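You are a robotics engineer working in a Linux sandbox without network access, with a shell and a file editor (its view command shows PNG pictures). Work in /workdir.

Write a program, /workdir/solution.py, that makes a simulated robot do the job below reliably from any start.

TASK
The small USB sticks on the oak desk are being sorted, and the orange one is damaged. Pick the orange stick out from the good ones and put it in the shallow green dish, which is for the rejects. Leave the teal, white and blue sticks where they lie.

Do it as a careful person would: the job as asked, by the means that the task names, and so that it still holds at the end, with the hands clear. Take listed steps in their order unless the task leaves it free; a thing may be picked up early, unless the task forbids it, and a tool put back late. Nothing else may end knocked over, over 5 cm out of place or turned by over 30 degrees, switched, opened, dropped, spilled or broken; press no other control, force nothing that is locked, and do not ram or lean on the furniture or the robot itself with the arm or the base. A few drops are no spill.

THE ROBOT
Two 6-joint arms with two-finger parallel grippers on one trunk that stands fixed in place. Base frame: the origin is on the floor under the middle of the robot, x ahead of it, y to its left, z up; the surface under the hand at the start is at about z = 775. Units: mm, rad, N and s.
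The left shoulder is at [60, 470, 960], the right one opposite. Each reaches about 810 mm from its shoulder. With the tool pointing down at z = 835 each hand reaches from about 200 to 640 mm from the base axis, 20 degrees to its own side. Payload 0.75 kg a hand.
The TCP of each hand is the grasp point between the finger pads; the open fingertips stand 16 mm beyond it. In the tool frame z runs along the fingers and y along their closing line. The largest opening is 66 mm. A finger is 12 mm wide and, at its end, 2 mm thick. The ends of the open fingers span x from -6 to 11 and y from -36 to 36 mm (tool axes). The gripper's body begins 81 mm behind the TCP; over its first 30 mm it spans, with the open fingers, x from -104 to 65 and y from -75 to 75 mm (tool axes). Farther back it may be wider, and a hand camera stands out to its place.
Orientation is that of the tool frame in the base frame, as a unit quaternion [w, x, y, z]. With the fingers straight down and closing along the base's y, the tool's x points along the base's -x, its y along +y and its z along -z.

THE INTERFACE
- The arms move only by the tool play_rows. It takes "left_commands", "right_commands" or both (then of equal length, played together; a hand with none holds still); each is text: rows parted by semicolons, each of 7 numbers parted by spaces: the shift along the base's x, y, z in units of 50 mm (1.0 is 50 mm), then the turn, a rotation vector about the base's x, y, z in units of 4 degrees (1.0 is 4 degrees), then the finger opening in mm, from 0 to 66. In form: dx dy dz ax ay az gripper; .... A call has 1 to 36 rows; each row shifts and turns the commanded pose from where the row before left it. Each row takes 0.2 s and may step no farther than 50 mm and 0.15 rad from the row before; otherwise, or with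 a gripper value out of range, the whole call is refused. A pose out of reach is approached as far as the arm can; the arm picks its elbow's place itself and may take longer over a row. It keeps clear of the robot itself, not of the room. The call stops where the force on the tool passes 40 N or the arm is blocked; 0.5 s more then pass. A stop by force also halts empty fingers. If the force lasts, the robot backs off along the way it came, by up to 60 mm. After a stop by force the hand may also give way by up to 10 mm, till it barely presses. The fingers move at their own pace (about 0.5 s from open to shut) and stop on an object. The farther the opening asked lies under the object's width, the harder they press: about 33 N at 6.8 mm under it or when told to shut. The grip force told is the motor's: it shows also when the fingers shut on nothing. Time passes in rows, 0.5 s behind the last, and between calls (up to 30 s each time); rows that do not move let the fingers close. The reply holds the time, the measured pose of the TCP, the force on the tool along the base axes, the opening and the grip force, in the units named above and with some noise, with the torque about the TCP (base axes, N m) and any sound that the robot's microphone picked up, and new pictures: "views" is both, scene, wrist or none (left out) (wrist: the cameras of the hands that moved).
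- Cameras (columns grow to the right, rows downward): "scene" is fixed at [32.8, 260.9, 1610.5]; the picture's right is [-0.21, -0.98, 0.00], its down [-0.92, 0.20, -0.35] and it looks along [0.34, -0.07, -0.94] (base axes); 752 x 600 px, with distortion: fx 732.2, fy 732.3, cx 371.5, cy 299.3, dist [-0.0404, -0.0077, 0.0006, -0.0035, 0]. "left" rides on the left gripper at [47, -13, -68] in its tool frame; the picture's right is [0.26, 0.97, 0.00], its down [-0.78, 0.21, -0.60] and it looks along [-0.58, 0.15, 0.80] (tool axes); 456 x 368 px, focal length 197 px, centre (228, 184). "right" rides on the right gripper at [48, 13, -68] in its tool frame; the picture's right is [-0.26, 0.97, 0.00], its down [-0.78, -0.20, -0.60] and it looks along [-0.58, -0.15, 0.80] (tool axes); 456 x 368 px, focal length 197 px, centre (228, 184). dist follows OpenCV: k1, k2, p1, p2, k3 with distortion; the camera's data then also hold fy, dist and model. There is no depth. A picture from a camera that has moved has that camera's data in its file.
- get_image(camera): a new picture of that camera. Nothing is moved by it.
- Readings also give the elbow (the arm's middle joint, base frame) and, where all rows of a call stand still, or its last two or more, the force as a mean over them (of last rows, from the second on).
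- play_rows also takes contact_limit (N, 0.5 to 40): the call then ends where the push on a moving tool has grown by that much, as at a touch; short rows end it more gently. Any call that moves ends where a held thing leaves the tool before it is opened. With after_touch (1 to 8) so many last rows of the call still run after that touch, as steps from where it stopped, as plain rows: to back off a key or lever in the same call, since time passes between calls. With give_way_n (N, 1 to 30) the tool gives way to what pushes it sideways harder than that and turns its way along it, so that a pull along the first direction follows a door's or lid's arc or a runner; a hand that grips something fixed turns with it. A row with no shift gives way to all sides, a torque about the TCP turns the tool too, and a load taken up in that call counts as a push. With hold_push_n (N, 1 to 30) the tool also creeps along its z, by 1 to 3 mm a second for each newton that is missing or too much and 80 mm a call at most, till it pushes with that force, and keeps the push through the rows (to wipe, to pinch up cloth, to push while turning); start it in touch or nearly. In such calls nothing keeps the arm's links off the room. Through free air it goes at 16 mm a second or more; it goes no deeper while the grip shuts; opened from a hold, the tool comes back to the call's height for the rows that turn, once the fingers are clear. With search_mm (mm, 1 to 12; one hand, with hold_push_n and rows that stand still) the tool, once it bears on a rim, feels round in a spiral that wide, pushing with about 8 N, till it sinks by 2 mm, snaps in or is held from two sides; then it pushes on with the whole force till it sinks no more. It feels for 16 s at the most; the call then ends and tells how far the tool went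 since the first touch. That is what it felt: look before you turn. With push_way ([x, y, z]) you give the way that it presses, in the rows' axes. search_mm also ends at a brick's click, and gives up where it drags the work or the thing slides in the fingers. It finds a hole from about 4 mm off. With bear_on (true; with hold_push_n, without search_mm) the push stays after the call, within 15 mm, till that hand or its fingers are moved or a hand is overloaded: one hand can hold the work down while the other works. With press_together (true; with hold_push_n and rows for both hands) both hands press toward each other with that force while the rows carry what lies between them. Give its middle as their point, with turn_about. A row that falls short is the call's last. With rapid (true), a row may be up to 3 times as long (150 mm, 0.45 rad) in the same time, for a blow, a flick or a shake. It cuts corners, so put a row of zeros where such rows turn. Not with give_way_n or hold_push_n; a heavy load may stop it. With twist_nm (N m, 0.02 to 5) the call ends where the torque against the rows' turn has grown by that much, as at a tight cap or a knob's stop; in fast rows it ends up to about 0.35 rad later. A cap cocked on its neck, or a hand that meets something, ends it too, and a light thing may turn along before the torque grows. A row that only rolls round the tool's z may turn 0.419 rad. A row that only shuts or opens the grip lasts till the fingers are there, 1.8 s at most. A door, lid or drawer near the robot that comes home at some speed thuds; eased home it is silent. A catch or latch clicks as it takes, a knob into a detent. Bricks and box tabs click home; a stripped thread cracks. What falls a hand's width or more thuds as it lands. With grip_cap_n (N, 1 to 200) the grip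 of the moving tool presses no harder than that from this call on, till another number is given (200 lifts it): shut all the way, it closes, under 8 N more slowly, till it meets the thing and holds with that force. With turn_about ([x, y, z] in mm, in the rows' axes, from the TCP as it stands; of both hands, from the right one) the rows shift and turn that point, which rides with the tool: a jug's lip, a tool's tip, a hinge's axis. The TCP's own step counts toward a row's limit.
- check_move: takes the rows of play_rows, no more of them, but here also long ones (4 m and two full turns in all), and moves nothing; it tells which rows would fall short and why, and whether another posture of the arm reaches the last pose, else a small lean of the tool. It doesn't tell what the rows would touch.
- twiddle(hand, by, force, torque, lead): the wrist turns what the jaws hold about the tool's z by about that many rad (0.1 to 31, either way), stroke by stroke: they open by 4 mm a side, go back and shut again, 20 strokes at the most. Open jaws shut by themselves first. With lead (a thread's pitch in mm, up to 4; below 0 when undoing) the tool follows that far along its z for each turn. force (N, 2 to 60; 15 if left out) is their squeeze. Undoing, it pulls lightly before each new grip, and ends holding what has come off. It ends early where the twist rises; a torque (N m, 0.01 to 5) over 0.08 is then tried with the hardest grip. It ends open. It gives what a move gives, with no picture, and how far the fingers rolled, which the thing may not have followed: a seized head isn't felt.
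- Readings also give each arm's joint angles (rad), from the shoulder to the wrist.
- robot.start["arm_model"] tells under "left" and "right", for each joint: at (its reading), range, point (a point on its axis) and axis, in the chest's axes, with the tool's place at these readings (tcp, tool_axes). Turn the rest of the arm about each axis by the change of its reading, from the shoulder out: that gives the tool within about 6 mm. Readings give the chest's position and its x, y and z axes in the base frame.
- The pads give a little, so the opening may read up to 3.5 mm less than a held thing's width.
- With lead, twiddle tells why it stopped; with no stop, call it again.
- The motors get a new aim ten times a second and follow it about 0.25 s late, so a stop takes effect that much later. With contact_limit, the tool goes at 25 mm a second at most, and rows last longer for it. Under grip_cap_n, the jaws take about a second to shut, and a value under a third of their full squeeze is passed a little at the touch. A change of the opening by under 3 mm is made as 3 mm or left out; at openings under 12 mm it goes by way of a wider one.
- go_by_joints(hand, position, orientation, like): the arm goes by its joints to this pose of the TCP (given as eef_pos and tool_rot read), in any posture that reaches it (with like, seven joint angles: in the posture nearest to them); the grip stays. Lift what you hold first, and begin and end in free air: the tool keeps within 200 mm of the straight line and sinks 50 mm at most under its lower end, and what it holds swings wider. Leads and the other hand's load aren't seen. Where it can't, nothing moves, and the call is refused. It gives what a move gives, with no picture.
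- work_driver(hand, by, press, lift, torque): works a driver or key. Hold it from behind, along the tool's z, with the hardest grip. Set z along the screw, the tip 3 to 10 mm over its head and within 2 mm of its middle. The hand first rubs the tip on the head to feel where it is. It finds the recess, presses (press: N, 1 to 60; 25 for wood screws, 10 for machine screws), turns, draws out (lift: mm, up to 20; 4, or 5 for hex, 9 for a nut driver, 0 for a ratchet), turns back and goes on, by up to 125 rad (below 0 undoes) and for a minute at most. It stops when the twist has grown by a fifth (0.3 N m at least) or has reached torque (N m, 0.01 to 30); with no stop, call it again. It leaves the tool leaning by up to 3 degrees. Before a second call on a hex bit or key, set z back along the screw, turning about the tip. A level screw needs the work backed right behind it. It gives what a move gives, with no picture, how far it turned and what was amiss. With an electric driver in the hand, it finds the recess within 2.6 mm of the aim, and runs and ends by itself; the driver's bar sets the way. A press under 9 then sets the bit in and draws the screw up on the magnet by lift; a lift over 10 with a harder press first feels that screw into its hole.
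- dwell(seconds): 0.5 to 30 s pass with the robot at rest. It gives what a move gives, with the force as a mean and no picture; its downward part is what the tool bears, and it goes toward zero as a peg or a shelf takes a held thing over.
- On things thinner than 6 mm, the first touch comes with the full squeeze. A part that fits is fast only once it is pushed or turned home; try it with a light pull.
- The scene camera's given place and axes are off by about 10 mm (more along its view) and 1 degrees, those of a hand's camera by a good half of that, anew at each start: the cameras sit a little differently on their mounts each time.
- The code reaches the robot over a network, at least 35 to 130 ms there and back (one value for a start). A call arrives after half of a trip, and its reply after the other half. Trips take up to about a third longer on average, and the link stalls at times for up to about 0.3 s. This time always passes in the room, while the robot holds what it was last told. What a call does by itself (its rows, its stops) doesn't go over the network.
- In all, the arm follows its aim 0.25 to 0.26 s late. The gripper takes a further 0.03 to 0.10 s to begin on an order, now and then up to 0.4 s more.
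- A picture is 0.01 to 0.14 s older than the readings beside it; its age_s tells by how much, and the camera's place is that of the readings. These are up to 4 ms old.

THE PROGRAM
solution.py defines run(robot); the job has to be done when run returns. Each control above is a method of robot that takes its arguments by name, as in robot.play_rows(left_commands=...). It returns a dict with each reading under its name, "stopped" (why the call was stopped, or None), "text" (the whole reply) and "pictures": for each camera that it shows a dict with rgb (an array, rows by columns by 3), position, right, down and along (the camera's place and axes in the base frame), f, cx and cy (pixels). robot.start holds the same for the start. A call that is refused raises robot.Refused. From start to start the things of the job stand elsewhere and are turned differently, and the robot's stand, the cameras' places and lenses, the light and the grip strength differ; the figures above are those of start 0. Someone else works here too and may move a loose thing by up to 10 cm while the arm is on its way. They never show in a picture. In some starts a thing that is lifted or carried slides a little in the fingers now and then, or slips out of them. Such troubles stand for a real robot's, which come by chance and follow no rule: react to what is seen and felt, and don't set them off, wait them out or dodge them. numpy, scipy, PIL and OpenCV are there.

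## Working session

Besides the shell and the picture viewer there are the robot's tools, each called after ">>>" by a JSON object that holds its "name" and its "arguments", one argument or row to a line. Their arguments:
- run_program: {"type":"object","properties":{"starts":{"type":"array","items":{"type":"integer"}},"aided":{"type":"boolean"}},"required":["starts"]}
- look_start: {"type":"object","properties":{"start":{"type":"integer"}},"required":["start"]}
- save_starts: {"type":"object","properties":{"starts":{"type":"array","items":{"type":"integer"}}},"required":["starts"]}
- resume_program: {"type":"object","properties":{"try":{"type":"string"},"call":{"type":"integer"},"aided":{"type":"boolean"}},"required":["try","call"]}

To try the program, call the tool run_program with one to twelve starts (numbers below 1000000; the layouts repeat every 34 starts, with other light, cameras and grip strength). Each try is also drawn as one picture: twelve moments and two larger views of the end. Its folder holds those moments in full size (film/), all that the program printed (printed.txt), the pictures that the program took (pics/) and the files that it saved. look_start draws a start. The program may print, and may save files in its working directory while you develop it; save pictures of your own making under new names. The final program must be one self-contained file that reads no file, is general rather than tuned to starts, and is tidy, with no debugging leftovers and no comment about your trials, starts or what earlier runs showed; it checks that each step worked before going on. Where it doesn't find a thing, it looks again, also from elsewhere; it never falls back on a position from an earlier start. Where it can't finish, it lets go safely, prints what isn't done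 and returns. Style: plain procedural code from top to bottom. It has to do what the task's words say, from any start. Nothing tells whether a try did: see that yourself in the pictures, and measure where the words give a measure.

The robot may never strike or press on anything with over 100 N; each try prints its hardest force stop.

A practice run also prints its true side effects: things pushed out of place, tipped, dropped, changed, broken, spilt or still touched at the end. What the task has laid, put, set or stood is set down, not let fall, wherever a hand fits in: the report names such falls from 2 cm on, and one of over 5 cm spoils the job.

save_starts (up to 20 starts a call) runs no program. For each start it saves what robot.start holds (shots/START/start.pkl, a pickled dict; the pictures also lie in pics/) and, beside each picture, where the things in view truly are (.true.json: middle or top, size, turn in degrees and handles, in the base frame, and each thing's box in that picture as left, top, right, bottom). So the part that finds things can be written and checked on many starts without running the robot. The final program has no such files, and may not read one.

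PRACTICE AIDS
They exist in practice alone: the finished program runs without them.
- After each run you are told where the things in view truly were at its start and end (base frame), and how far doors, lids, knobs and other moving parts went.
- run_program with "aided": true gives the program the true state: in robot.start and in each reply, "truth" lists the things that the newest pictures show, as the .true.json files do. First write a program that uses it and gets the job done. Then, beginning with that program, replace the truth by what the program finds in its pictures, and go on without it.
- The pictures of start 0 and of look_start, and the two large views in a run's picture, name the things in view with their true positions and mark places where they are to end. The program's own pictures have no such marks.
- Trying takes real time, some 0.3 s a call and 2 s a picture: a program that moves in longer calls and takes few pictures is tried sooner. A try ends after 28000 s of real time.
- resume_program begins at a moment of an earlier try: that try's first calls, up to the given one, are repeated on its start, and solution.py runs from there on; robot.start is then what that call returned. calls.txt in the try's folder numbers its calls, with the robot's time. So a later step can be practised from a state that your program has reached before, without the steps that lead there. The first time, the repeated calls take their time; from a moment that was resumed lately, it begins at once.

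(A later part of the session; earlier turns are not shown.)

>>> {"name": "run_program", "arguments": {
  "starts": [227,232,233,235,237]
}}

```text
start 227: the program ran to its end; ended at 57 s after 54 calls; force stops 0; side effects: none; picture: runs/014_start227/film.png
truly, at the start (base frame, mm): USB stick middle [380.0, 184.0, 779.0], turned 146.0 degrees; coin dish top [426.0, 3.0, 778.0], turned 158.0 degrees; coin dish middle [426.0, 3.0, 781.0], turned 158.0 degrees; USB stick middle [452.0, 308.0, 779.0], turned 2.0 degrees; USB stick middle [348.0, 319.0, 779.0], turned 122.0 degrees; USB stick middle [462.0, 206.0, 779.0], turned 72.0 degrees; laptop lid middle [696.0, 316.0, 793.0], turned to -0.0 degrees (shut 0.0, open 100.0); laptop middle [697.0, 316.0, 782.0], turned -92.0 degrees; label printer print key middle [690.0, -119.0, 877.0], slid to -0.0 (shut 0.0, open 3.0); computer mouse middle [272.0, 306.0, 685.0], turned -73.0 degrees; mouse pad middle [278.0, 281.0, 666.0], turned -88.0 degrees
truly, at the end (base frame, mm): USB stick middle [409.0, 20.0, 783.0], turned 35.0 degrees; coin dish top [427.0, 2.0, 778.0], turned 158.0 degrees; USB stick middle [348.0, 319.0, 779.0], turned 122.0 degrees; USB stick middle [452.0, 308.0, 779.0], turned 2.0 degrees; keyboard tray middle [348.0, 591.0, 655.0], slid to 170.0 (shut 0.0, open 200.0); computer mouse middle [272.0, 306.0, 685.0], turned -73.0 degrees; mouse pad middle [278.0, 281.0, 666.0], turned -88.0 degrees; USB stick middle [462.0, 206.0, 779.0], turned 72.0 degrees
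truly, parts that move: laptop lid turns from 0 (shut) to 100 (open) degrees: -0 at the start, -0 to -0 on the way, -0 at the end; label printer print key slides from 0 (shut) to 3 (open) mm: -0 at the start, -0 to -0 on the way, -0 at the end; keyboard tray slides from 0 (shut) to 200 (open) mm: 170 at the start, 170 to 170 on the way, 170 at the end; middle desk drawer slides from 0 (shut) to 450 (open) mm: 0 at the start, 0 to 0 on the way, 0 at the end; label printer lid turns from 0 (shut) to 80 (open) degrees: -0 at the start, -0 to -0 on the way, -0 at the end
Done: the orange stick lies in the green dish.

start 232: the program ran to its end; ended at 64 s after 61 calls; force stops 0; side effects: none; picture: runs/014_start232/film.png
truly, at the start (base frame, mm): USB stick middle [303.0, 332.0, 779.0], turned 79.0 degrees; coin dish top [309.0, 155.0, 778.0], turned 85.0 degrees; coin dish middle [309.0, 155.0, 781.0], turned 85.0 degrees; USB stick middle [305.0, 444.0, 779.0], turned 122.0 degrees; USB stick middle [409.0, 434.0, 779.0], turned 2.0 degrees; USB stick middle [420.0, 332.0, 779.0], turned 72.0 degrees; label printer print key middle [654.0, -113.0, 877.0], slid to -0.0 (shut 0.0, open 3.0); keyboard pad3 key middle [224.0, 487.0, 682.0], slid to -0.0 (shut 0.0, open 3.0); keyboard pad2 key middle [223.0, 511.0, 682.0], slid to -0.0 (shut 0.0, open 3.0); keyboard pad1 key middle [222.0, 535.0, 682.0], slid to -0.0 (shut 0.0, open 3.0); keyboard pad0 key middle [198.0, 534.0, 682.0], slid to -0.0 (shut 0.0, open 3.0); computer power key middle [597.0, 631.0, 795.0], slid to -0.0 (shut 0.0, open 3.0); computer mouse middle [234.0, 311.0, 685.0], turned -73.0 degrees; keyboard tray middle [308.0, 596.0, 655.0], slid to 170.0 (shut 0.0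, open 200.0); computer middle [663.0, 708.0, 1000.0], turned -88.0 degrees; label printer middle [712.0, -60.0, 825.0], turned -88.0 degrees
truly, at the end (base frame, mm): USB stick middle [306.0, 163.0, 783.0], turned 39.0 degrees; coin dish top [309.0, 155.0, 778.0], turned 85.0 degrees; USB stick middle [305.0, 444.0, 779.0], turned 122.0 degrees; USB stick middle [409.0, 434.0, 779.0], turned 2.0 degrees; keyboard pad2 key middle [223.0, 511.0, 682.0], slid to -0.0 (shut 0.0, open 3.0); keyboard pad1 key middle [222.0, 535.0, 682.0], slid to -0.0 (shut 0.0, open 3.0); keyboard pad3 key middle [224.0, 487.0, 682.0], slid to -0.0 (shut 0.0, open 3.0); USB stick middle [420.0, 332.0, 779.0], turned 72.0 degrees; keyboard pad0 key middle [198.0, 534.0, 682.0], slid to -0.0 (shut 0.0, open 3.0); keyboard tray middle [308.0, 596.0, 655.0], slid to 170.0 (shut 0.0, open 200.0); keyboard middle [220.0, 670.0, 672.0], turned -88.0 degrees; computer mouse middle [234.0, 311.0, 685.0], turned -73.0 degrees; mouse pad middle [240.0, 286.0, 666.0], turned -88.0 degrees; coin dish middle [309.0, 155.0, 781.0], turned 85.0 degrees; computer middle [663.0, 708.0, 1000.0], turned -88.0 degrees
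truly, parts that move: label printer print key slides from 0 (shut) to 3 (open) mm: -0 at the start, -0 to -0 on the way, -0 at the end; keyboard pad3 key slides from 0 (shut) to 3 (open) mm: -0 at the start, -0 to -0 on the way, -0 at the end; keyboard pad2 key slides from 0 (shut) to 3 (open) mm: -0 at the start, -0 to -0 on the way, -0 at the end; keyboard pad1 key slides from 0 (shut) to 3 (open) mm: -0 at the start, -0 to -0 on the way, -0 at the end; keyboard pad0 key slides from 0 (shut) to 3 (open) mm: -0 at the start, -0 to -0 on the way, -0 at the end; computer power key slides from 0 (shut) to 3 (open) mm: -0 at the start, -0 to -0 on the way, -0 at the end; keyboard tray slides from 0 (shut) to 200 (open) mm: 170 at the start, 170 to 170 on the way, 170 at the end; laptop lid turns from 0 (shut) to 100 (open) degrees: -0 at the start, -0 to -0 on the way, -0 at the end
Done: the orange stick lies in the green dish.

start 233: the program ran to its end; ended at 55 s after 50 calls; force stops 0; side effects: none; picture: runs/014_start233/film.png
truly, at the start (base frame, mm): USB stick middle [466.0, 198.0, 779.0], turned 114.0 degrees; coin dish top [434.0, 23.0, 778.0], turned 61.0 degrees; coin dish middle [434.0, 23.0, 781.0], turned 61.0 degrees; USB stick middle [479.0, 318.0, 779.0], turned 118.0 degrees; USB stick middle [582.0, 300.0, 779.0], turned -2.0 degrees; USB stick middle [584.0, 197.0, 779.0], turned 68.0 degrees; computer mouse middle [350.0, 265.0, 685.0], turned -77.0 degrees; mouse pad middle [354.0, 240.0, 666.0], turned -92.0 degrees; keyboard pad3 key middle [354.0, 442.0, 682.0], slid to -0.0 (shut 0.0, open 3.0); keyboard pad2 key middle [355.0, 466.0, 682.0], slid to -0.0 (shut 0.0, open 3.0); keyboard pad1 key middle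 [356.0, 490.0, 682.0], slid to -0.0 (shut 0.0, open 3.0); keyboard pad0 key middle [332.0, 491.0, 682.0], slid to -0.0 (shut 0.0, open 3.0); keyboard enter key middle [366.0, 561.0, 682.0], slid to -0.0 (shut 0.0, open 3.0); label printer print key middle [735.0, -190.0, 877.0], slid to -0.0 (shut 0.0, open 3.0); laptop lid middle [774.0, 243.0, 793.0], turned to -0.0 degrees (shut 0.0, open 100.0)
truly, at the end (base frame, mm): USB stick middle [436.0, 39.0, 783.0], turned 40.0 degrees; coin dish top [436.0, 22.0, 778.0], turned 61.0 degrees; keyboard pad0 key middle [332.0, 491.0, 682.0], slid to -0.0 (shut 0.0, open 3.0); keyboard middle [364.0, 625.0, 672.0], turned -92.0 degrees; USB stick middle [479.0, 318.0, 779.0], turned 118.0 degrees; keyboard tray middle [447.0, 544.0, 655.0], slid to 170.0 (shut 0.0, open 200.0); computer mouse middle [350.0, 265.0, 685.0], turned -77.0 degrees; USB stick middle [582.0, 300.0, 779.0], turned -2.0 degrees; mouse pad middle [354.0, 240.0, 666.0], turned -92.0 degrees
truly, parts that move: keyboard pad3 key slides from 0 (shut) to 3 (open) mm: -0 at the start, -0 to -0 on the way, -0 at the end; keyboard pad2 key slides from 0 (shut) to 3 (open) mm: -0 at the start, -0 to -0 on the way, -0 at the end; keyboard pad1 key slides from 0 (shut) to 3 (open) mm: -0 at the start, -0 to -0 on the way, -0 at the end; keyboard pad0 key slides from 0 (shut) to 3 (open) mm: -0 at the start, -0 to -0 on the way, -0 at the end; keyboard enter key slides from 0 (shut) to 3 (open) mm: -0 at the start, -0 to -0 on the way, -0 at the end; label printer print key slides from 0 (shut) to 3 (open) mm: -0 at the start, -0 to -0 on the way, -0 at the end; laptop lid turns from 0 (shut) to 100 (open) degrees: -0 at the start, -0 to -0 on the way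, -0 at the end; keyboard tray slides from 0 (shut) to 200 (open) mm: 170 at the start, 170 to 170 on the way, 170 at the end
Done: the orange stick lies in the green dish.

start 235: the program ran to its end; ended at 60 s after 53 calls; force stops 0; side effects: none; picture: runs/014_start235/film.png
truly, at the start (base frame, mm): USB stick middle [280.0, 364.0, 779.0], turned -33.0 degrees; coin dish top [353.0, 120.0, 778.0], turned 16.0 degrees; coin dish middle [353.0, 120.0, 781.0], turned 16.0 degrees; USB stick middle [300.0, 465.0, 779.0], turned 126.0 degrees; USB stick middle [404.0, 462.0, 779.0], turned 6.0 degrees; USB stick middle [421.0, 360.0, 779.0], turned 76.0 degrees; mouse pad middle [249.0, 269.0, 666.0], turned -84.0 degrees; keyboard pad3 key middle [220.0, 469.0, 682.0], slid to -0.0 (shut 0.0, open 3.0); keyboard pad2 key middle [217.0, 493.0, 682.0], slid to -0.0 (shut 0.0, open 3.0); keyboard pad1 key middle [215.0, 517.0, 682.0], slid to -0.0 (shut 0.0, open 3.0); computer mouse middle [241.0, 294.0, 685.0], turned -69.0 degrees; computer power key middle [582.0, 636.0, 795.0], slid to -0.0 (shut 0.0, open 3.0); keyboard pad0 key middle [191.0, 515.0, 682.0], slid to -0.0 (shut 0.0, open 3.0); keyboard enter key middle [214.0, 588.0, 682.0], slid to -0.0 (shut 0.0, open 3.0); computer middle [644.0, 718.0, 1000.0], turned -84.0 degrees; keyboard tray middle [297.0, 584.0, 655.0], slid to 170.0 (shut 0.0, open 200.0)
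truly, at the end (base frame, mm): USB stick middle [365.0, 117.0, 783.0], turned -139.0 degrees; coin dish top [354.0, 119.0, 778.0], turned 16.0 degrees; USB stick middle [300.0, 465.0, 779.0], turned 126.0 degrees; USB stick middle [404.0, 462.0, 779.0], turned 6.0 degrees; USB stick middle [421.0, 360.0, 779.0], turned 76.0 degrees; keyboard pad1 key middle [215.0, 517.0, 682.0], slid to -0.0 (shut 0.0, open 3.0); keyboard pad2 key middle [217.0, 493.0, 682.0], slid to -0.0 (shut 0.0, open 3.0); keyboard pad3 key middle [220.0, 469.0, 682.0], slid to -0.0 (shut 0.0, open 3.0); keyboard pad0 key middle [191.0, 515.0, 682.0], slid to -0.0 (shut 0.0, open 3.0); keyboard enter key middle [214.0, 588.0, 682.0], slid to -0.0 (shut 0.0, open 3.0); keyboard l key middle [209.0, 632.0, 682.0], slid to -0.0 (shut 0.0, open 3.0); keyboard k key middle [207.0, 654.0, 682.0], slid to -0.0 (shut 0.0, open 3.0); keyboard tray middle [297.0, 584.0, 655.0], slid to 170.0 (shut 0.0, open 200.0); keyboard middle [203.0, 652.0, 672.0], turned -84.0 degrees; keyboard j key middle [205.0, 676.0, 682.0], slid to -0.0 (shut 0.0, open 3.0); keyboard m key middle [183.0, 667.0, 682.0], slid to -0.0 (shut 0.0, open 3.0)
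truly, parts that move: keyboard pad3 key slides from 0 (shut) to 3 (open) mm: -0 at the start, -0 to -0 on the way, -0 at the end; keyboard pad2 key slides from 0 (shut) to 3 (open) mm: -0 at the start, -0 to -0 on the way, -0 at the end; keyboard pad1 key slides from 0 (shut) to 3 (open) mm: -0 at the start, -0 to -0 on the way, -0 at the end; computer power key slides from 0 (shut) to 3 (open) mm: -0 at the start, -0 to -0 on the way, -0 at the end; keyboard pad0 key slides from 0 (shut) to 3 (open) mm: -0 at the start, -0 to -0 on the way, -0 at the end; keyboard enter key slides from 0 (shut) to 3 (open) mm: -0 at the start, -0 to -0 on the way, -0 at the end; keyboard tray slides from 0 (shut) to 200 (open) mm: 170 at the start, 170 to 170 on the way, 170 at the end; keyboard l key slides from 0 (shut) to 3 (open) mm: -0 at the start, -0 to -0 on the way, -0 at the end
Done: the orange stick lies in the green dish.

start 237: the program ran to its end; ended at 54 s after 55 calls; force stops 0; side effects: none; picture: runs/014_start237/film.png
truly, at the start (base frame, mm): USB stick middle [400.0, 214.0, 779.0], turned 99.0 degrees; coin dish top [375.0, 41.0, 778.0], turned -23.0 degrees; USB stick middle [422.0, 441.0, 779.0], turned 6.0 degrees; USB stick middle [439.0, 339.0, 779.0], turned 76.0 degrees; USB stick middle [318.0, 444.0, 779.0], turned 126.0 degrees; coin dish middle [375.0, 41.0, 781.0], turned -23.0 degrees; computer mouse middle [253.0, 327.0, 685.0], turned -69.0 degrees; mouse pad middle [261.0, 302.0, 666.0], turned -84.0 degrees; laptop lid middle [676.0, 366.0, 793.0], turned to -0.0 degrees (shut 0.0, open 100.0); laptop middle [676.0, 366.0, 782.0], turned -88.0 degrees; label printer print key middle [699.0, -69.0, 877.0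], slid to -0.0 (shut 0.0, open 3.0); keyboard tray middle [309.0, 617.0, 655.0], slid to 170.0 (shut 0.0, open 200.0); label printer middle [753.0, -14.0, 825.0], turned -84.0 degrees
truly, at the end (base frame, mm): USB stick middle [370.0, 46.0, 783.0], turned 33.0 degrees; coin dish top [375.0, 41.0, 778.0], turned -23.0 degrees; USB stick middle [318.0, 444.0, 779.0], turned 126.0 degrees; USB stick middle [422.0, 441.0, 779.0], turned 6.0 degrees; USB stick middle [439.0, 339.0, 779.0], turned 76.0 degrees; keyboard tray middle [309.0, 617.0, 655.0], slid to 170.0 (shut 0.0, open 200.0); computer mouse middle [253.0, 327.0, 685.0], turned -69.0 degrees; mouse pad middle [261.0, 302.0, 666.0], turned -84.0 degrees
truly, parts that move: laptop lid turns from 0 (shut) to 100 (open) degrees: -0 at the start, -0 to -0 on the way, -0 at the end; label printer print key slides from 0 (shut) to 3 (open) mm: -0 at the start, -0 to -0 on the way, -0 at the end; keyboard tray slides from 0 (shut) to 200 (open) mm: 170 at the start, 170 to 170 on the way, 170 at the end; label printer lid turns from 0 (shut) to 80 (open) degrees: -0 at the start, -0 to -0 on the way, -0 at the end
Done: the orange stick lies in the green dish.
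```

```bash
cd /workdir && python3 summ.py 014 2>&1 | tail -20; cp main.py solution.py && python3 - <<'E'
import ast, re, collections
src=open('solution.py').read()
tree=ast.parse(src)
names=collections.Counter(n.id for n in ast.walk(tree) if isinstance(n,ast.Name) and isinstance(n.ctx,ast.Load))
for n in tree.body:
    if isinstance(n,ast.FunctionDef) and not names[n.name]: print('unused function',n.name)
    if isinstance(n,ast.Assign):
        for t in ast.walk(n.targets[0]):
            if isinstance(t,ast.Name) and not names[t.id]: print('unused constant',t.id)
for f in [n for n in tree.body if isinstance(n,ast.FunctionDef)]:
    loads={n.id for n in ast.walk(f) if isinstance(n,ast.Name) and isinstance(n.ctx,ast.Load)}
    stores={n.id for n in ast.walk(f) if isinstance(n,ast.Name) and isinstance(n.ctx,ast.Store)}|{a.arg for a in f.args.args}
    if stores-loads-{'_'}: print(f.name,'unused',stores-loads-{'_'})
print('longest line',max(map(len,src.splitlines())))
print(re.findall(r'open\(|truth|pickle|imwrite|debug|TODO',src))
E
md5sum main.py solution.py
```

```text
014_start227 maxF 23 carry 33..39 looks 14 | fd 1.24, fd 2.14
014_start232 maxF 23 carry 31..33 looks 17 | fd -0.40, fd 0.58
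014_start233 maxF 24 carry 31..39 looks 12 | fd 0.05, fd -1.30
014_start235 maxF 19 carry 32..34 looks 15 | nostick, fd 0.51, fd 1.16
014_start237 maxF 24 carry 29..40 looks 15 | fd 0.82, fd 1.57
unused function run
longest line 118
[]
939f9bdab3402cd6f00148ffb39458e2  main.py
939f9bdab3402cd6f00148ffb39458e2  solution.py
```

>>> {"name": "run_program", "arguments": {
  "starts": [502,523,555,579,602,639,676,712,717,763,797,838]
}}

```text
start 502: the program ran to its end; ended at 66 s after 62 calls; force stops 0; side effects: none; picture: runs/015_start502/film.png
truly, at the start (base frame, mm): USB stick middle [503.0, 41.0, 779.0], turned 127.0 degrees; coin dish top [424.0, -101.0, 778.0], turned 37.0 degrees; coin dish middle [424.0, -101.0, 781.0], turned 37.0 degrees; computer middle [712.0, 718.0, 1000.0], turned -85.0 degrees; keyboard n key middle [248.0, 697.0, 682.0], slid to -0.0 (shut 0.0, open 3.0); keyboard b key middle [246.0, 719.0, 682.0], slid to -0.0 (shut 0.0, open 3.0); keyboard m key middle [250.0, 675.0, 682.0], slid to -0.0 (shut 0.0, open 3.0); keyboard v key middle [244.0, 741.0, 682.0], slid to -0.0 (shut 0.0, open 3.0); keyboard c key middle [242.0, 762.0, 682.0], slid to -0.0 (shut 0.0, open 3.0); keyboard space key middle [220.0, 715.0, 682.0], slid to -0.0 (shut 0.0, open 3.0); keyboard middle [270.0, 660.0, 672.0], turned -85.0 degrees; keyboard x key middle [240.0, 784.0, 682.0], slid to -0.0 (shut 0.0, open 3.0); keyboard z key middle [238.0, 806.0, 682.0], slid to -0.0 (shut 0.0, open 3.0); phone erase key middle [459.0, 1000.0, 815.0], slid to -0.0 (shut 0.0, open 3.0); USB stick middle [505.0, 98.0, 779.0], turned 75.0 degrees; computer power key middle [648.0, 637.0, 795.0], slid to -0.0 (shut 0.0, open 3.0)
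truly, at the end (base frame, mm): USB stick middle [423.0, -66.0, 783.0], turned 30.0 degrees; coin dish top [425.0, -101.0, 778.0], turned 37.0 degrees; keyboard pad0 key middle [255.0, 523.0, 682.0], slid to -0.0 (shut 0.0, open 3.0); keyboard middle [270.0, 660.0, 672.0], turned -85.0 degrees; keyboard tray middle [362.0, 590.0, 655.0], slid to 170.0 (shut 0.0, open 200.0); keyboard space key middle [220.0, 715.0, 682.0], slid to -0.0 (shut 0.0, open 3.0); keyboard v key middle [244.0, 741.0, 682.0], slid to -0.0 (shut 0.0, open 3.0); computer mouse middle [301.0, 301.0, 685.0], turned -70.0 degrees; keyboard c key middle [242.0, 762.0, 682.0], slid to -0.0 (shut 0.0, open 3.0); USB stick middle [386.0, 205.0, 779.0], turned 125.0 degrees; keyboard x key middle [240.0, 784.0, 682.0], slid to -0.0 (shut 0.0, open 3.0); mouse pad middle [308.0, 276.0, 666.0], turned -85.0 degrees; keyboard z key middle [238.0, 806.0, 682.0], slid to -0.0 (shut 0.0, open 3.0)
truly, parts that move: keyboard n key slides from 0 (shut) to 3 (open) mm: -0 at the start, -0 to -0 on the way, -0 at the end; keyboard b key slides from 0 (shut) to 3 (open) mm: -0 at the start, -0 to -0 on the way, -0 at the end; keyboard m key slides from 0 (shut) to 3 (open) mm: -0 at the start, -0 to -0 on the way, -0 at the end; keyboard v key slides from 0 (shut) to 3 (open) mm: -0 at the start, -0 to -0 on the way, -0 at the end; keyboard c key slides from 0 (shut) to 3 (open) mm: -0 at the start, -0 to -0 on the way, -0 at the end; keyboard space key slides from 0 (shut) to 3 (open) mm: -0 at the start, -0 to -0 on the way, -0 at the end; keyboard x key slides from 0 (shut) to 3 (open) mm: -0 at the start, -0 to -0 on the way, -0 at the end; keyboard z key slides from 0 (shut) to 3 (open) mm: -0 at the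 start, -0 to -0 on the way, -0 at the end
Done: the orange stick lies in the green dish.

start 523: the program ran to its end; ended at 64 s after 61 calls; force stops 0; side effects: none; picture: runs/015_start523/film.png
truly, at the start (base frame, mm): USB stick middle [279.0, 136.0, 779.0], turned -31.0 degrees; coin dish top [359.0, -130.0, 778.0], turned 148.0 degrees; USB stick middle [403.0, 179.0, 779.0], turned 73.0 degrees; coin dish middle [359.0, -130.0, 781.0], turned 148.0 degrees; USB stick middle [391.0, 281.0, 779.0], turned 3.0 degrees; USB stick middle [287.0, 289.0, 779.0], turned 123.0 degrees; laptop lid middle [635.0, 285.0, 793.0], turned to -0.0 degrees (shut 0.0, open 100.0); laptop middle [636.0, 285.0, 782.0], turned -91.0 degrees; label printer print key middle [640.0, -151.0, 877.0], slid to -0.0 (shut 0.0, open 3.0); computer mouse middle [212.0, 265.0, 685.0], turned -72.0 degrees; mouse pad middle [218.0, 240.0, 666.0], turned -87.0 degrees; label printer middle [696.0, -97.0, 825.0], turned -87.0 degrees; label printer lid middle [740.0, -95.0, 893.0], turned to -0.0 degrees (shut 0.0, open 80.0)
truly, at the end (base frame, mm): USB stick middle [361.0, -125.0, 783.0], turned -38.0 degrees; coin dish top [359.0, -130.0, 778.0], turned 148.0 degrees; USB stick middle [287.0, 289.0, 779.0], turned 123.0 degrees; keyboard enter key middle [198.0, 560.0, 682.0], slid to -0.0 (shut 0.0, open 3.0); keyboard pad1 key middle [195.0, 489.0, 682.0], slid to -0.0 (shut 0.0, open 3.0); keyboard pad2 key middle [197.0, 465.0, 682.0], slid to -0.0 (shut 0.0, open 3.0); keyboard pad3 key middle [198.0, 441.0, 682.0], slid to -0.0 (shut 0.0, open 3.0); USB stick middle [391.0, 281.0, 779.0], turned 3.0 degrees; keyboard tray middle [280.0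, 552.0, 655.0], slid to 170.0 (shut 0.0, open 200.0); keyboard middle [190.0, 624.0, 672.0], turned -87.0 degrees; computer power key middle [568.0, 591.0, 795.0], slid to -0.0 (shut 0.0, open 3.0); computer middle [633.0, 670.0, 1000.0], turned -87.0 degrees; computer mouse middle [212.0, 265.0, 685.0], turned -72.0 degrees; USB stick middle [403.0, 179.0, 779.0], turned 73.0 degrees
truly, parts that move: laptop lid turns from 0 (shut) to 100 (open) degrees: -0 at the start, -0 to -0 on the way, -0 at the end; label printer print key slides from 0 (shut) to 3 (open) mm: -0 at the start, -0 to -0 on the way, -0 at the end; label printer lid turns from 0 (shut) to 80 (open) degrees: -0 at the start, -0 to -0 on the way, -0 at the end; keyboard enter key slides from 0 (shut) to 3 (open) mm: -0 at the start, -0 to -0 on the way, -0 at the end; keyboard pad1 key slides from 0 (shut) to 3 (open) mm: -0 at the start, -0 to -0 on the way, -0 at the end; keyboard pad2 key slides from 0 (shut) to 3 (open) mm: -0 at the start, -0 to -0 on the way, -0 at the end; keyboard pad3 key slides from 0 (shut) to 3 (open) mm: -0 at the start, -0 to -0 on the way, -0 at the end; keyboard tray slides from 0 (shut) to 200 (open) mm: 170 at the start, 170 to 170 on the way, 170 at the end
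Done: the orange stick lies in the green dish.

start 555: the program ran to its end; ended at 68 s after 59 calls; force stops 0; side effects: none; picture: runs/015_start555/film.png
truly, at the start (base frame, mm): USB stick middle [388.0, 165.0, 779.0], turned -3.0 degrees; coin dish top [400.0, -111.0, 778.0], turned 141.0 degrees; coin dish middle [400.0, -111.0, 781.0], turned 141.0 degrees; USB stick middle [439.0, 211.0, 779.0], turned -2.0 degrees; label printer print key middle [645.0, -202.0, 877.0], slid to -0.0 (shut 0.0, open 3.0); USB stick middle [337.0, 229.0, 779.0], turned 118.0 degrees; USB stick middle [441.0, 108.0, 779.0], turned 68.0 degrees; label printer middle [707.0, -155.0, 825.0], turned -92.0 degrees; label printer lid middle [750.0, -157.0, 893.0], turned to -0.0 degrees (shut 0.0, open 80.0); laptop lid middle [685.0, 231.0, 793.0], turned to -0.0 degrees (shut 0.0, open 100.0); laptop middle [685.0, 231.0, 782.0], turned -96.0 degrees; computer mouse middle [261.0, 254.0, 685.0], turned -77.0 degrees; mouse pad middle [265.0, 229.0, 666.0], turned -92.0 degrees
truly, at the end (base frame, mm): USB stick middle [379.0, -82.0, 783.0], turned 31.0 degrees; coin dish top [399.0, -112.0, 778.0], turned 142.0 degrees; keyboard middle [276.0, 614.0, 672.0], turned -92.0 degrees; keyboard tray middle [358.0, 533.0, 655.0], slid to 170.0 (shut 0.0, open 200.0); USB stick middle [337.0, 229.0, 779.0], turned 118.0 degrees; computer mouse middle [261.0, 254.0, 685.0], turned -77.0 degrees; USB stick middle [439.0, 211.0, 779.0], turned -2.0 degrees
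truly, parts that move: label printer print key slides from 0 (shut) to 3 (open) mm: -0 at the start, -0 to -0 on the way, -0 at the end; label printer lid turns from 0 (shut) to 80 (open) degrees: -0 at the start, -0 to -0 on the way, -0 at the end; laptop lid turns from 0 (shut) to 100 (open) degrees: -0 at the start, -0 to -0 on the way, -0 at the end; keyboard pad0 key slides from 0 (shut) to 3 (open) mm: -0 at the start, -0 to -0 on the way, -0 at the end; keyboard tray slides from 0 (shut) to 200 (open) mm: 170 at the start, 170 to 170 on the way, 170 at the end; middle desk drawer slides from 0 (shut) to 450 (open) mm: 0 at the start, 0 to 0 on the way, 0 at the end
Done: the orange stick lies in the green dish.

start 579: the program ran to its end; ended at 82 s after 66 calls; force stops 0; side effects: none; picture: runs/015_start579/film.png
truly, at the start (base frame, mm): USB stick middle [405.0, 81.0, 779.0], turned 137.0 degrees; coin dish top [436.0, -125.0, 778.0], turned 123.0 degrees; coin dish middle [436.0, -125.0, 781.0], turned 123.0 degrees; USB stick middle [411.0, 236.0, 779.0], turned 125.0 degrees; USB stick middle [530.0, 129.0, 779.0], turned 75.0 degrees; USB stick middle [515.0, 231.0, 779.0], turned 5.0 degrees; mouse pad middle [336.0, 275.0, 666.0], turned -85.0 degrees; computer mouse middle [329.0, 300.0, 685.0], turned -70.0 degrees; label printer print key middle [767.0, -105.0, 877.0], slid to -0.0 (shut 0.0, open 3.0)
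truly, at the end (base frame, mm): USB stick middle [412.0, -101.0, 783.0], turned 33.0 degrees; coin dish top [436.0, -126.0, 778.0], turned 123.0 degrees; keyboard middle [299.0, 658.0, 672.0], turned -85.0 degrees; keyboard tray middle [390.0, 588.0, 655.0], slid to 170.0 (shut 0.0, open 200.0); USB stick middle [411.0, 236.0, 779.0], turned 125.0 degrees; computer mouse middle [329.0, 300.0, 685.0], turned -70.0 degrees; mouse pad middle [336.0, 275.0, 666.0], turned -85.0 degrees; USB stick middle [515.0, 231.0, 779.0], turned 5.0 degrees
truly, parts that move: label printer print key slides from 0 (shut) to 3 (open) mm: -0 at the start, -0 to -0 on the way, -0 at the end; keyboard pad1 key slides from 0 (shut) to 3 (open) mm: -0 at the start, -0 to -0 on the way, -0 at the end; keyboard pad2 key slides from 0 (shut) to 3 (open) mm: -0 at the start, -0 to -0 on the way, -0 at the end; keyboard pad3 key slides from 0 (shut) to 3 (open) mm: -0 at the start, -0 to -0 on the way, -0 at the end; keyboard tray slides from 0 (shut) to 200 (open) mm: 170 at the start, 170 to 170 on the way, 170 at the end; keyboard pad0 key slides from 0 (shut) to 3 (open) mm: -0 at the start, -0 to -0 on the way, -0 at the end; keyboard enter key slides from 0 (shut) to 3 (open) mm: -0 at the start, -0 to -0 on the way, -0 at the end; keyboard l key slides from 0 (shut) to 3 (open) mm: -0 at the start, -0 to -0 on the way, -0 at the end
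The stick was not picked up; looking again.
Done: the orange stick lies in the green dish.

start 602: the program ran to its end; ended at 54 s after 48 calls; force stops 0; side effects: none; picture: runs/015_start602/film.png
truly, at the start (base frame, mm): USB stick middle [395.0, 161.0, 779.0], turned -41.0 degrees; coin dish top [449.0, -71.0, 778.0], turned 139.0 degrees; USB stick middle [416.0, 302.0, 779.0], turned 114.0 degrees; USB stick middle [513.0, 175.0, 779.0], turned 64.0 degrees; USB stick middle [517.0, 278.0, 779.0], turned -6.0 degrees; coin dish middle [449.0, -71.0, 781.0], turned 139.0 degrees; computer mouse middle [290.0, 256.0, 685.0], turned -81.0 degrees; mouse pad middle [293.0, 231.0, 666.0], turned -96.0 degrees; keyboard pad3 key middle [305.0, 433.0, 682.0], slid to -0.0 (shut 0.0, open 3.0); keyboard pad2 key middle [307.0, 457.0, 682.0], slid to -0.0 (shut 0.0, open 3.0); laptop lid middle [712.0, 209.0, 793.0], turned to -0.0 degrees (shut 0.0, open 100.0); label printer print key middle [647.0, -221.0, 877.0], slid to -0.0 (shut 0.0, open 3.0); laptop middle [712.0, 209.0, 782.0], turned -100.0 degrees; keyboard pad1 key middle [309.0, 481.0, 682.0], slid to -0.0 (shut 0.0, open 3.0); keyboard pad0 key middle [285.0, 483.0, 682.0], slid to -0.0 (shut 0.0, open 3.0)
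truly, at the end (base frame, mm): USB stick middle [447.0, -70.0, 783.0], turned -146.0 degrees; coin dish top [448.0, -72.0, 778.0], turned 139.0 degrees; keyboard pad0 key middle [285.0, 483.0, 682.0], slid to -0.0 (shut 0.0, open 3.0); keyboard m key middle [309.0, 633.0, 682.0], slid to -0.0 (shut 0.0, open 3.0); USB stick middle [416.0, 302.0, 779.0], turned 114.0 degrees; keyboard middle [326.0, 615.0, 672.0], turned -96.0 degrees; keyboard n key middle [311.0, 655.0, 682.0], slid to -0.0 (shut 0.0, open 3.0); keyboard space key middle [287.0, 679.0, 682.0], slid to -0.0 (shut 0.0, open 3.0); keyboard tray middle [403.0, 529.0, 655.0], slid to 170.0 (shut 0.0, open 200.0); keyboard x key middle [319.0, 743.0, 682.0], slid to -0.0 (shut 0.0, open 3.0); keyboard z key middle [322.0, 765.0, 682.0], slid to -0.0 (shut 0.0, open 3.0); USB stick middle [517.0, 278.0, 779.0], turned -6.0 degrees; computer mouse middle [290.0, 256.0, 685.0], turned -81.0 degrees; mouse pad middle [293.0, 231.0, 666.0], turned -96.0 degrees
truly, parts that move: keyboard pad3 key slides from 0 (shut) to 3 (open) mm: -0 at the start, -0 to -0 on the way, -0 at the end; keyboard pad2 key slides from 0 (shut) to 3 (open) mm: -0 at the start, -0 to -0 on the way, -0 at the end; laptop lid turns from 0 (shut) to 100 (open) degrees: -0 at the start, -0 to -0 on the way, -0 at the end; label printer print key slides from 0 (shut) to 3 (open) mm: -0 at the start, -0 to -0 on the way, -0 at the end; keyboard pad1 key slides from 0 (shut) to 3 (open) mm: -0 at the start, -0 to -0 on the way, -0 at the end; keyboard pad0 key slides from 0 (shut) to 3 (open) mm: -0 at the start, -0 to -0 on the way, -0 at the end; keyboard tray slides from 0 (shut) to 200 (open) mm: 170 at the start, 170 to 170 on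 the way, 170 at the end; label printer lid turns from 0 (shut) to 80 (open) degrees: -0 at the start, -0 to -0 on the way, -0 at the end
Done: the orange stick lies in the green dish.

start 639: the program ran to its end; ended at 70 s after 69 calls; force stops 0; side effects: none; picture: runs/015_start639/film.png
truly, at the start (base frame, mm): USB stick middle [288.0, 30.0, 779.0], turned -59.0 degrees; coin dish top [364.0, -129.0, 778.0], turned -13.0 degrees; coin dish middle [364.0, -129.0, 781.0], turned -13.0 degrees; USB stick middle [323.0, 160.0, 779.0], turned 115.0 degrees; USB stick middle [425.0, 136.0, 779.0], turned -5.0 degrees; USB stick middle [421.0, 33.0, 779.0], turned 65.0 degrees; label printer print key middle [617.0, -202.0, 877.0], slid to -0.0 (shut 0.0, open 3.0); label printer middle [681.0, -157.0, 825.0], turned -95.0 degrees; label printer lid middle [724.0, -162.0, 893.0], turned to -0.0 degrees (shut 0.0, open 80.0); computer mouse middle [257.0, 275.0, 685.0], turned -80.0 degrees; mouse pad middle [260.0, 249.0, 666.0], turned -95.0 degrees; laptop lid middle [679.0, 229.0, 793.0], turned to -0.0 degrees (shut 0.0, open 100.0); laptop middle [680.0, 229.0, 782.0], turned -99.0 degrees
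truly, at the end (base frame, mm): USB stick middle [369.0, -127.0, 783.0], turned -38.0 degrees; coin dish top [364.0, -129.0, 778.0], turned -13.0 degrees; keyboard pad0 key middle [252.0, 501.0, 682.0], slid to -0.0 (shut 0.0, open 3.0); keyboard pad3 key middle [271.0, 451.0, 682.0], slid to -0.0 (shut 0.0, open 3.0); keyboard middle [291.0, 633.0, 672.0], turned -95.0 degrees; keyboard tray middle [369.0, 548.0, 655.0], slid to 170.0 (shut 0.0, open 200.0); computer mouse middle [257.0, 275.0, 685.0], turned -80.0 degrees; USB stick middle [323.0, 160.0, 779.0], turned 115.0 degrees; mouse pad middle [260.0, 249.0, 666.0], turned -95.0 degrees; computer power key middle [660.0, 543.0, 795.0], slid to -0.0 (shut 0.0, open 3.0)
truly, parts that move: label printer print key slides from 0 (shut) to 3 (open) mm: -0 at the start, -0 to -0 on the way, -0 at the end; label printer lid turns from 0 (shut) to 80 (open) degrees: -0 at the start, -0 to -0 on the way, -0 at the end; laptop lid turns from 0 (shut) to 100 (open) degrees: -0 at the start, -0 to -0 on the way, -0 at the end; keyboard pad0 key slides from 0 (shut) to 3 (open) mm: -0 at the start, -0 to -0 on the way, -0 at the end; keyboard pad3 key slides from 0 (shut) to 3 (open) mm: -0 at the start, -0 to -0 on the way, -0 at the end; keyboard tray slides from 0 (shut) to 200 (open) mm: 170 at the start, 170 to 170 on the way, 170 at the end; computer power key slides from 0 (shut) to 3 (open) mm: -0 at the start, -0 to -0 on the way, -0 at the end
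The right camera did not show its fingertips clearly; going by its given place.
Done: the orange stick lies in the green dish.

start 676: the program ran to its end; ended at 57 s after 57 calls; force stops 0; side effects: none; picture: runs/015_start676/film.png
truly, at the start (base frame, mm): USB stick middle [411.0, 233.0, 779.0], turned 112.0 degrees; coin dish top [524.0, -3.0, 778.0], turned -132.0 degrees; USB stick middle [421.0, 297.0, 779.0], turned 114.0 degrees; USB stick middle [523.0, 273.0, 779.0], turned -6.0 degrees; coin dish middle [524.0, -3.0, 781.0], turned -132.0 degrees; USB stick middle [519.0, 171.0, 779.0], turned 64.0 degrees; keyboard pad3 key middle [385.0, 420.0, 682.0], slid to -0.0 (shut 0.0, open 3.0); keyboard pad2 key middle [387.0, 444.0, 682.0], slid to -0.0 (shut 0.0, open 3.0); keyboard pad1 key middle [390.0, 468.0, 682.0], slid to -0.0 (shut 0.0, open 3.0); keyboard pad0 key middle [366.0, 470.0, 682.0], slid to -0.0 (shut 0.0, open 3.0); computer mouse middle [371.0, 244.0, 685.0], turned -81.0 degrees; mouse pad middle [374.0, 218.0, 666.0], turned -96.0 degrees; keyboard enter key middle [404.0, 538.0, 682.0], slid to -0.0 (shut 0.0, open 3.0); keyboard tray middle [484.0, 517.0, 655.0], slid to 170.0 (shut 0.0, open 200.0); keyboard middle [406.0, 602.0, 672.0], turned -96.0 degrees; keyboard m key middle [388.0, 621.0, 682.0], slid to -0.0 (shut 0.0, open 3.0)
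truly, at the end (base frame, mm): USB stick middle [526.0, 28.0, 783.0], turned 47.0 degrees; coin dish top [525.0, -4.0, 778.0], turned -132.0 degrees; USB stick middle [421.0, 297.0, 779.0], turned 114.0 degrees; keyboard pad3 key middle [385.0, 420.0, 682.0], slid to -0.0 (shut 0.0, open 3.0); keyboard middle [406.0, 602.0, 672.0], turned -96.0 degrees; keyboard tray middle [484.0, 517.0, 655.0], slid to 170.0 (shut 0.0, open 200.0); USB stick middle [523.0, 273.0, 779.0], turned -6.0 degrees; computer mouse middle [371.0, 244.0, 685.0], turned -81.0 degrees
truly, parts that move: keyboard pad3 key slides from 0 (shut) to 3 (open) mm: -0 at the start, -0 to -0 on the way, -0 at the end; keyboard pad2 key slides from 0 (shut) to 3 (open) mm: -0 at the start, -0 to -0 on the way, -0 at the end; keyboard pad1 key slides from 0 (shut) to 3 (open) mm: -0 at the start, -0 to -0 on the way, -0 at the end; keyboard pad0 key slides from 0 (shut) to 3 (open) mm: -0 at the start, -0 to -0 on the way, -0 at the end; keyboard enter key slides from 0 (shut) to 3 (open) mm: -0 at the start, -0 to -0 on the way, -0 at the end; keyboard tray slides from 0 (shut) to 200 (open) mm: 170 at the start, 170 to 170 on the way, 170 at the end; keyboard m key slides from 0 (shut) to 3 (open) mm: -0 at the start, -0 to -0 on the way, -0 at the end; keyboard n key slides from 0 (shut) to 3 (open) mm: -0 at the start, -0 to -0 on the way, -0 at the end
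Done: the orange stick lies in the green dish.

start 712: the program ran to its end; ended at 75 s after 76 calls; force stops 0; side effects: none; picture: runs/015_start712/film.png
truly, at the start (base frame, mm): USB stick middle [455.0, 79.0, 779.0], turned 57.0 degrees; coin dish top [425.0, -67.0, 778.0], turned -121.0 degrees; coin dish middle [425.0, -67.0, 781.0], turned -121.0 degrees; USB stick middle [405.0, 310.0, 779.0], turned 116.0 degrees; USB stick middle [506.0, 185.0, 779.0], turned 66.0 degrees; label printer print key middle [706.0, -53.0, 877.0], slid to -0.0 (shut 0.0, open 3.0); USB stick middle [507.0, 288.0, 779.0], turned -4.0 degrees; mouse pad middle [339.0, 389.0, 666.0], turned -94.0 degrees; computer mouse middle [335.0, 415.0, 685.0], turned -79.0 degrees
truly, at the end (base frame, mm): USB stick middle [419.0, -39.0, 783.0], turned 34.0 degrees; coin dish top [425.0, -68.0, 778.0], turned -121.0 degrees; USB stick middle [405.0, 310.0, 779.0], turned 116.0 degrees; computer mouse middle [335.0, 415.0, 685.0], turned -79.0 degrees; mouse pad middle [339.0, 389.0, 666.0], turned -94.0 degrees; USB stick middle [507.0, 288.0, 779.0], turned -4.0 degrees; keyboard tray middle [441.0, 690.0, 655.0], slid to 170.0 (shut 0.0, open 200.0)
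truly, parts that move: label printer print key slides from 0 (shut) to 3 (open) mm: -0 at the start, -0 to -0 on the way, -0 at the end; label printer lid turns from 0 (shut) to 80 (open) degrees: -0 at the start, -0 to -0 on the way, -0 at the end; laptop lid turns from 0 (shut) to 100 (open) degrees: -0 at the start, -0 to -0 on the way, -0 at the end; middle desk drawer slides from 0 (shut) to 450 (open) mm: 0 at the start, 0 to 0 on the way, 0 at the end; keyboard tray slides from 0 (shut) to 200 (open) mm: 170 at the start, 170 to 170 on the way, 170 at the end
Done: the orange stick lies in the green dish.

start 717: the program ran to its end; ended at 63 s after 60 calls; force stops 0; side effects: none; picture: runs/015_start717/film.png
truly, at the start (base frame, mm): USB stick middle [460.0, 205.0, 779.0], turned 85.0 degrees; coin dish top [470.0, 35.0, 778.0], turned -7.0 degrees; USB stick middle [443.0, 352.0, 779.0], turned 5.0 degrees; USB stick middle [338.0, 356.0, 779.0], turned 125.0 degrees; USB stick middle [458.0, 251.0, 779.0], turned 75.0 degrees; laptop lid middle [683.0, 406.0, 793.0], turned to -0.0 degrees (shut 0.0, open 100.0); laptop middle [683.0, 406.0, 782.0], turned -89.0 degrees; coin dish middle [470.0, 35.0, 781.0], turned -7.0 degrees; computer mouse middle [260.0, 371.0, 685.0], turned -70.0 degrees; mouse pad middle [267.0, 346.0, 666.0], turned -85.0 degrees; computer power key middle [604.0, 710.0, 795.0], slid to -0.0 (shut 0.0, open 3.0); keyboard pad0 key middle [212.0, 592.0, 682.0], slid to -0.0 (shut 0.0, open 3.0)
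truly, at the end (base frame, mm): USB stick middle [449.0, 44.0, 783.0], turned 39.0 degrees; coin dish top [470.0, 35.0, 778.0], turned -7.0 degrees; USB stick middle [338.0, 356.0, 779.0], turned 125.0 degrees; USB stick middle [443.0, 352.0, 779.0], turned 5.0 degrees; keyboard pad0 key middle [212.0, 592.0, 682.0], slid to -0.0 (shut 0.0, open 3.0); computer mouse middle [260.0, 371.0, 685.0], turned -70.0 degrees; keyboard tray middle [318.0, 660.0, 655.0], slid to 170.0 (shut 0.0, open 200.0); mouse pad middle [267.0, 346.0, 666.0], turned -85.0 degrees; keyboard middle [226.0, 729.0, 672.0], turned -85.0 degrees; USB stick middle [458.0, 251.0, 779.0], turned 75.0 degrees
truly, parts that move: laptop lid turns from 0 (shut) to 100 (open) degrees: -0 at the start, -0 to -0 on the way, -0 at the end; computer power key slides from 0 (shut) to 3 (open) mm: -0 at the start, -0 to -0 on the way, -0 at the end; keyboard pad0 key slides from 0 (shut) to 3 (open) mm: -0 at the start, -0 to -0 on the way, -0 at the end; label printer print key slides from 0 (shut) to 3 (open) mm: -0 at the start, -0 to -0 on the way, -0 at the end; label printer lid turns from 0 (shut) to 80 (open) degrees: -0 at the start, -0 to -0 on the way, -0 at the end; middle desk drawer slides from 0 (shut) to 450 (open) mm: 0 at the start, 0 to 0 on the way, 0 at the end; keyboard tray slides from 0 (shut) to 200 (open) mm: 170 at the start, 170 to 170 on the way, 170 at the end
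Done: the orange stick lies in the green dish.

start 763: the program ran to its end; ended at 53 s after 46 calls; force stops 0; side effects: none; picture: runs/015_start763/film.png
truly, at the start (base frame, mm): USB stick middle [432.0, 217.0, 779.0], turned -133.0 degrees; coin dish top [429.0, 75.0, 778.0], turned -146.0 degrees; USB stick middle [406.0, 389.0, 779.0], turned 120.0 degrees; USB stick middle [510.0, 375.0, 779.0], turned 0.0 degrees; USB stick middle [516.0, 272.0, 779.0], turned 70.0 degrees; keyboard pad3 key middle [327.0, 443.0, 682.0], slid to -0.0 (shut 0.0, open 3.0); keyboard pad2 key middle [327.0, 467.0, 682.0], slid to -0.0 (shut 0.0, open 3.0); keyboard pad1 key middle [327.0, 491.0, 682.0], slid to -0.0 (shut 0.0, open 3.0); keyboard pad0 key middle [303.0, 491.0, 682.0], slid to -0.0 (shut 0.0, open 3.0); keyboard enter key middle [334.0, 562.0, 682.0], slid to -0.0 (shut 0.0, open 3.0); coin dish middle [429.0, 75.0, 781.0], turned -146.0 degrees; computer mouse middle [330.0, 266.0, 685.0], turned -75.0 degrees; keyboard tray middle [416.0, 549.0, 655.0], slid to 170.0 (shut 0.0, open 200.0); keyboard l key middle [334.0, 606.0, 682.0], slid to -0.0 (shut 0.0, open 3.0); keyboard k key middle [334.0, 628.0, 682.0], slid to -0.0 (shut 0.0, open 3.0); mouse pad middle [335.0, 241.0, 666.0], turned -90.0 degrees
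truly, at the end (base frame, mm): USB stick middle [433.0, 69.0, 783.0], turned -137.0 degrees; coin dish top [429.0, 75.0, 778.0], turned -146.0 degrees; USB stick middle [406.0, 389.0, 779.0], turned 120.0 degrees; keyboard pad0 key middle [303.0, 491.0, 682.0], slid to -0.0 (shut 0.0, open 3.0); keyboard pad1 key middle [327.0, 491.0, 682.0], slid to -0.0 (shut 0.0, open 3.0); keyboard enter key middle [334.0, 562.0, 682.0], slid to -0.0 (shut 0.0, open 3.0); keyboard pad2 key middle [327.0, 467.0, 682.0], slid to -0.0 (shut 0.0, open 3.0); keyboard pad3 key middle [327.0, 443.0, 682.0], slid to -0.0 (shut 0.0, open 3.0); keyboard l key middle [334.0, 606.0, 682.0], slid to -0.0 (shut 0.0, open 3.0); keyboard k key middle [334.0, 628.0, 682.0], slid to -0.0 (shut 0.0, open 3.0); keyboard middle [330.0, 626.0, 672.0], turned -90.0 degrees; USB stick middle [510.0, 375.0, 779.0], turned 0.0 degrees; keyboard space key middle [285.0, 686.0, 682.0], slid to -0.0 (shut 0.0, open 3.0); keyboard tray middle [416.0, 549.0, 655.0], slid to 170.0 (shut 0.0, open 200.0); computer mouse middle [330.0, 266.0, 685.0], turned -75.0 degrees; USB stick middle [516.0, 272.0, 779.0], turned 70.0 degrees
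truly, parts that move: keyboard pad3 key slides from 0 (shut) to 3 (open) mm: -0 at the start, -0 to -0 on the way, -0 at the end; keyboard pad2 key slides from 0 (shut) to 3 (open) mm: -0 at the start, -0 to -0 on the way, -0 at the end; keyboard pad1 key slides from 0 (shut) to 3 (open) mm: -0 at the start, -0 to -0 on the way, -0 at the end; keyboard pad0 key slides from 0 (shut) to 3 (open) mm: -0 at the start, -0 to -0 on the way, -0 at the end; keyboard enter key slides from 0 (shut) to 3 (open) mm: -0 at the start, -0 to -0 on the way, -0 at the end; keyboard tray slides from 0 (shut) to 200 (open) mm: 170 at the start, 170 to 170 on the way, 170 at the end; keyboard l key slides from 0 (shut) to 3 (open) mm: -0 at the start, -0 to -0 on the way, -0 at the end; keyboard k key slides from 0 (shut) to 3 (open) mm: -0 at the start, -0 to -0 on the way, -0 at the end
Done: the orange stick lies in the green dish.

start 797: the program ran to its end; ended at 63 s after 58 calls; force stops 0; side effects: none; picture: runs/015_start797/film.png
truly, at the start (base frame, mm): USB stick middle [432.0, 217.0, 779.0], turned -133.0 degrees; coin dish top [429.0, 75.0, 778.0], turned -146.0 degrees; USB stick middle [407.0, 389.0, 779.0], turned 120.0 degrees; USB stick middle [510.0, 375.0, 779.0], turned 0.0 degrees; USB stick middle [516.0, 272.0, 779.0], turned 70.0 degrees; coin dish middle [429.0, 75.0, 781.0], turned -146.0 degrees; computer mouse middle [330.0, 266.0, 685.0], turned -75.0 degrees; keyboard pad3 key middle [327.0, 443.0, 682.0], slid to -0.0 (shut 0.0, open 3.0); keyboard pad2 key middle [327.0, 467.0, 682.0], slid to -0.0 (shut 0.0, open 3.0); mouse pad middle [335.0, 241.0, 666.0], turned -90.0 degrees; keyboard pad1 key middle [327.0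, 491.0, 682.0], slid to -0.0 (shut 0.0, open 3.0); keyboard pad0 key middle [303.0, 491.0, 682.0], slid to -0.0 (shut 0.0, open 3.0); keyboard tray middle [416.0, 548.0, 655.0], slid to 170.0 (shut 0.0, open 200.0); laptop lid middle [754.0, 261.0, 793.0], turned to -0.0 degrees (shut 0.0, open 100.0); laptop middle [755.0, 261.0, 782.0], turned -94.0 degrees
truly, at the end (base frame, mm): USB stick middle [427.0, 71.0, 783.0], turned -136.0 degrees; coin dish top [429.0, 75.0, 778.0], turned -146.0 degrees; USB stick middle [407.0, 389.0, 779.0], turned 120.0 degrees; keyboard pad0 key middle [303.0, 491.0, 682.0], slid to -0.0 (shut 0.0, open 3.0); keyboard middle [330.0, 626.0, 672.0], turned -90.0 degrees; keyboard tray middle [416.0, 548.0, 655.0], slid to 170.0 (shut 0.0, open 200.0); computer mouse middle [330.0, 266.0, 685.0], turned -75.0 degrees; USB stick middle [516.0, 272.0, 779.0], turned 70.0 degrees; mouse pad middle [335.0, 241.0, 666.0], turned -90.0 degrees
truly, parts that move: keyboard pad3 key slides from 0 (shut) to 3 (open) mm: -0 at the start, -0 to -0 on the way, -0 at the end; keyboard pad2 key slides from 0 (shut) to 3 (open) mm: -0 at the start, -0 to -0 on the way, -0 at the end; keyboard pad1 key slides from 0 (shut) to 3 (open) mm: -0 at the start, -0 to -0 on the way, -0 at the end; keyboard pad0 key slides from 0 (shut) to 3 (open) mm: -0 at the start, -0 to -0 on the way, -0 at the end; keyboard tray slides from 0 (shut) to 200 (open) mm: 170 at the start, 170 to 170 on the way, 170 at the end; laptop lid turns from 0 (shut) to 100 (open) degrees: -0 at the start, -0 to -0 on the way, -0 at the end; keyboard enter key slides from 0 (shut) to 3 (open) mm: -0 at the start, -0 to -0 on the way, -0 at the end; label printer print key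 slides from 0 (shut) to 3 (open) mm: -0 at the start, -0 to -0 on the way, -0 at the end
Done: the orange stick lies in the green dish.

start 838: the program ran to its end; ended at 55 s after 48 calls; force stops 0; side effects: none; picture: runs/015_start838/film.png
truly, at the start (base frame, mm): USB stick middle [356.0, 263.0, 779.0], turned 148.0 degrees; coin dish top [316.0, 57.0, 778.0], turned -109.0 degrees; coin dish middle [316.0, 57.0, 781.0], turned -109.0 degrees; USB stick middle [321.0, 378.0, 779.0], turned 124.0 degrees; USB stick middle [425.0, 372.0, 779.0], turned 4.0 degrees; USB stick middle [439.0, 270.0, 779.0], turned 74.0 degrees; laptop lid middle [640.0, 340.0, 793.0], turned to -0.0 degrees (shut 0.0, open 100.0); laptop middle [641.0, 340.0, 782.0], turned -90.0 degrees; computer mouse middle [217.0, 312.0, 685.0], turned -71.0 degrees; mouse pad middle [224.0, 288.0, 666.0], turned -86.0 degrees; keyboard pad0 key middle [173.0, 535.0, 682.0], slid to -0.0 (shut 0.0, open 3.0); keyboard tray middle [281.0, 601.0, 655.0], slid to 170.0 (shut 0.0, open 200.0); computer middle [632.0, 725.0, 1000.0], turned -86.0 degrees; label printer print key middle [652.0, -96.0, 877.0], slid to -0.0 (shut 0.0, open 3.0); keyboard middle [190.0, 671.0, 672.0], turned -86.0 degrees
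truly, at the end (base frame, mm): USB stick middle [315.0, 63.0, 783.0], turned 35.0 degrees; coin dish top [316.0, 57.0, 778.0], turned -109.0 degrees; USB stick middle [321.0, 378.0, 779.0], turned 124.0 degrees; USB stick middle [425.0, 372.0, 779.0], turned 4.0 degrees; keyboard pad0 key middle [173.0, 535.0, 682.0], slid to -0.0 (shut 0.0, open 3.0); keyboard tray middle [281.0, 601.0, 655.0], slid to 170.0 (shut 0.0, open 200.0); keyboard middle [190.0, 671.0, 672.0], turned -86.0 degrees; USB stick middle [439.0, 270.0, 779.0], turned 74.0 degrees; computer mouse middle [217.0, 312.0, 685.0], turned -71.0 degrees; mouse pad middle [224.0, 288.0, 666.0], turned -86.0 degrees
truly, parts that move: laptop lid turns from 0 (shut) to 100 (open) degrees: -0 at the start, -0 to -0 on the way, -0 at the end; keyboard pad0 key slides from 0 (shut) to 3 (open) mm: -0 at the start, -0 to -0 on the way, -0 at the end; keyboard tray slides from 0 (shut) to 200 (open) mm: 170 at the start, 170 to 170 on the way, 170 at the end; label printer print key slides from 0 (shut) to 3 (open) mm: -0 at the start, -0 to -0 on the way, -0 at the end; computer power key slides from 0 (shut) to 3 (open) mm: -0 at the start, -0 to -0 on the way, -0 at the end; label printer lid turns from 0 (shut) to 80 (open) degrees: -0 at the start, -0 to -0 on the way, -0 at the end
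Done: the orange stick lies in the green dish.
```

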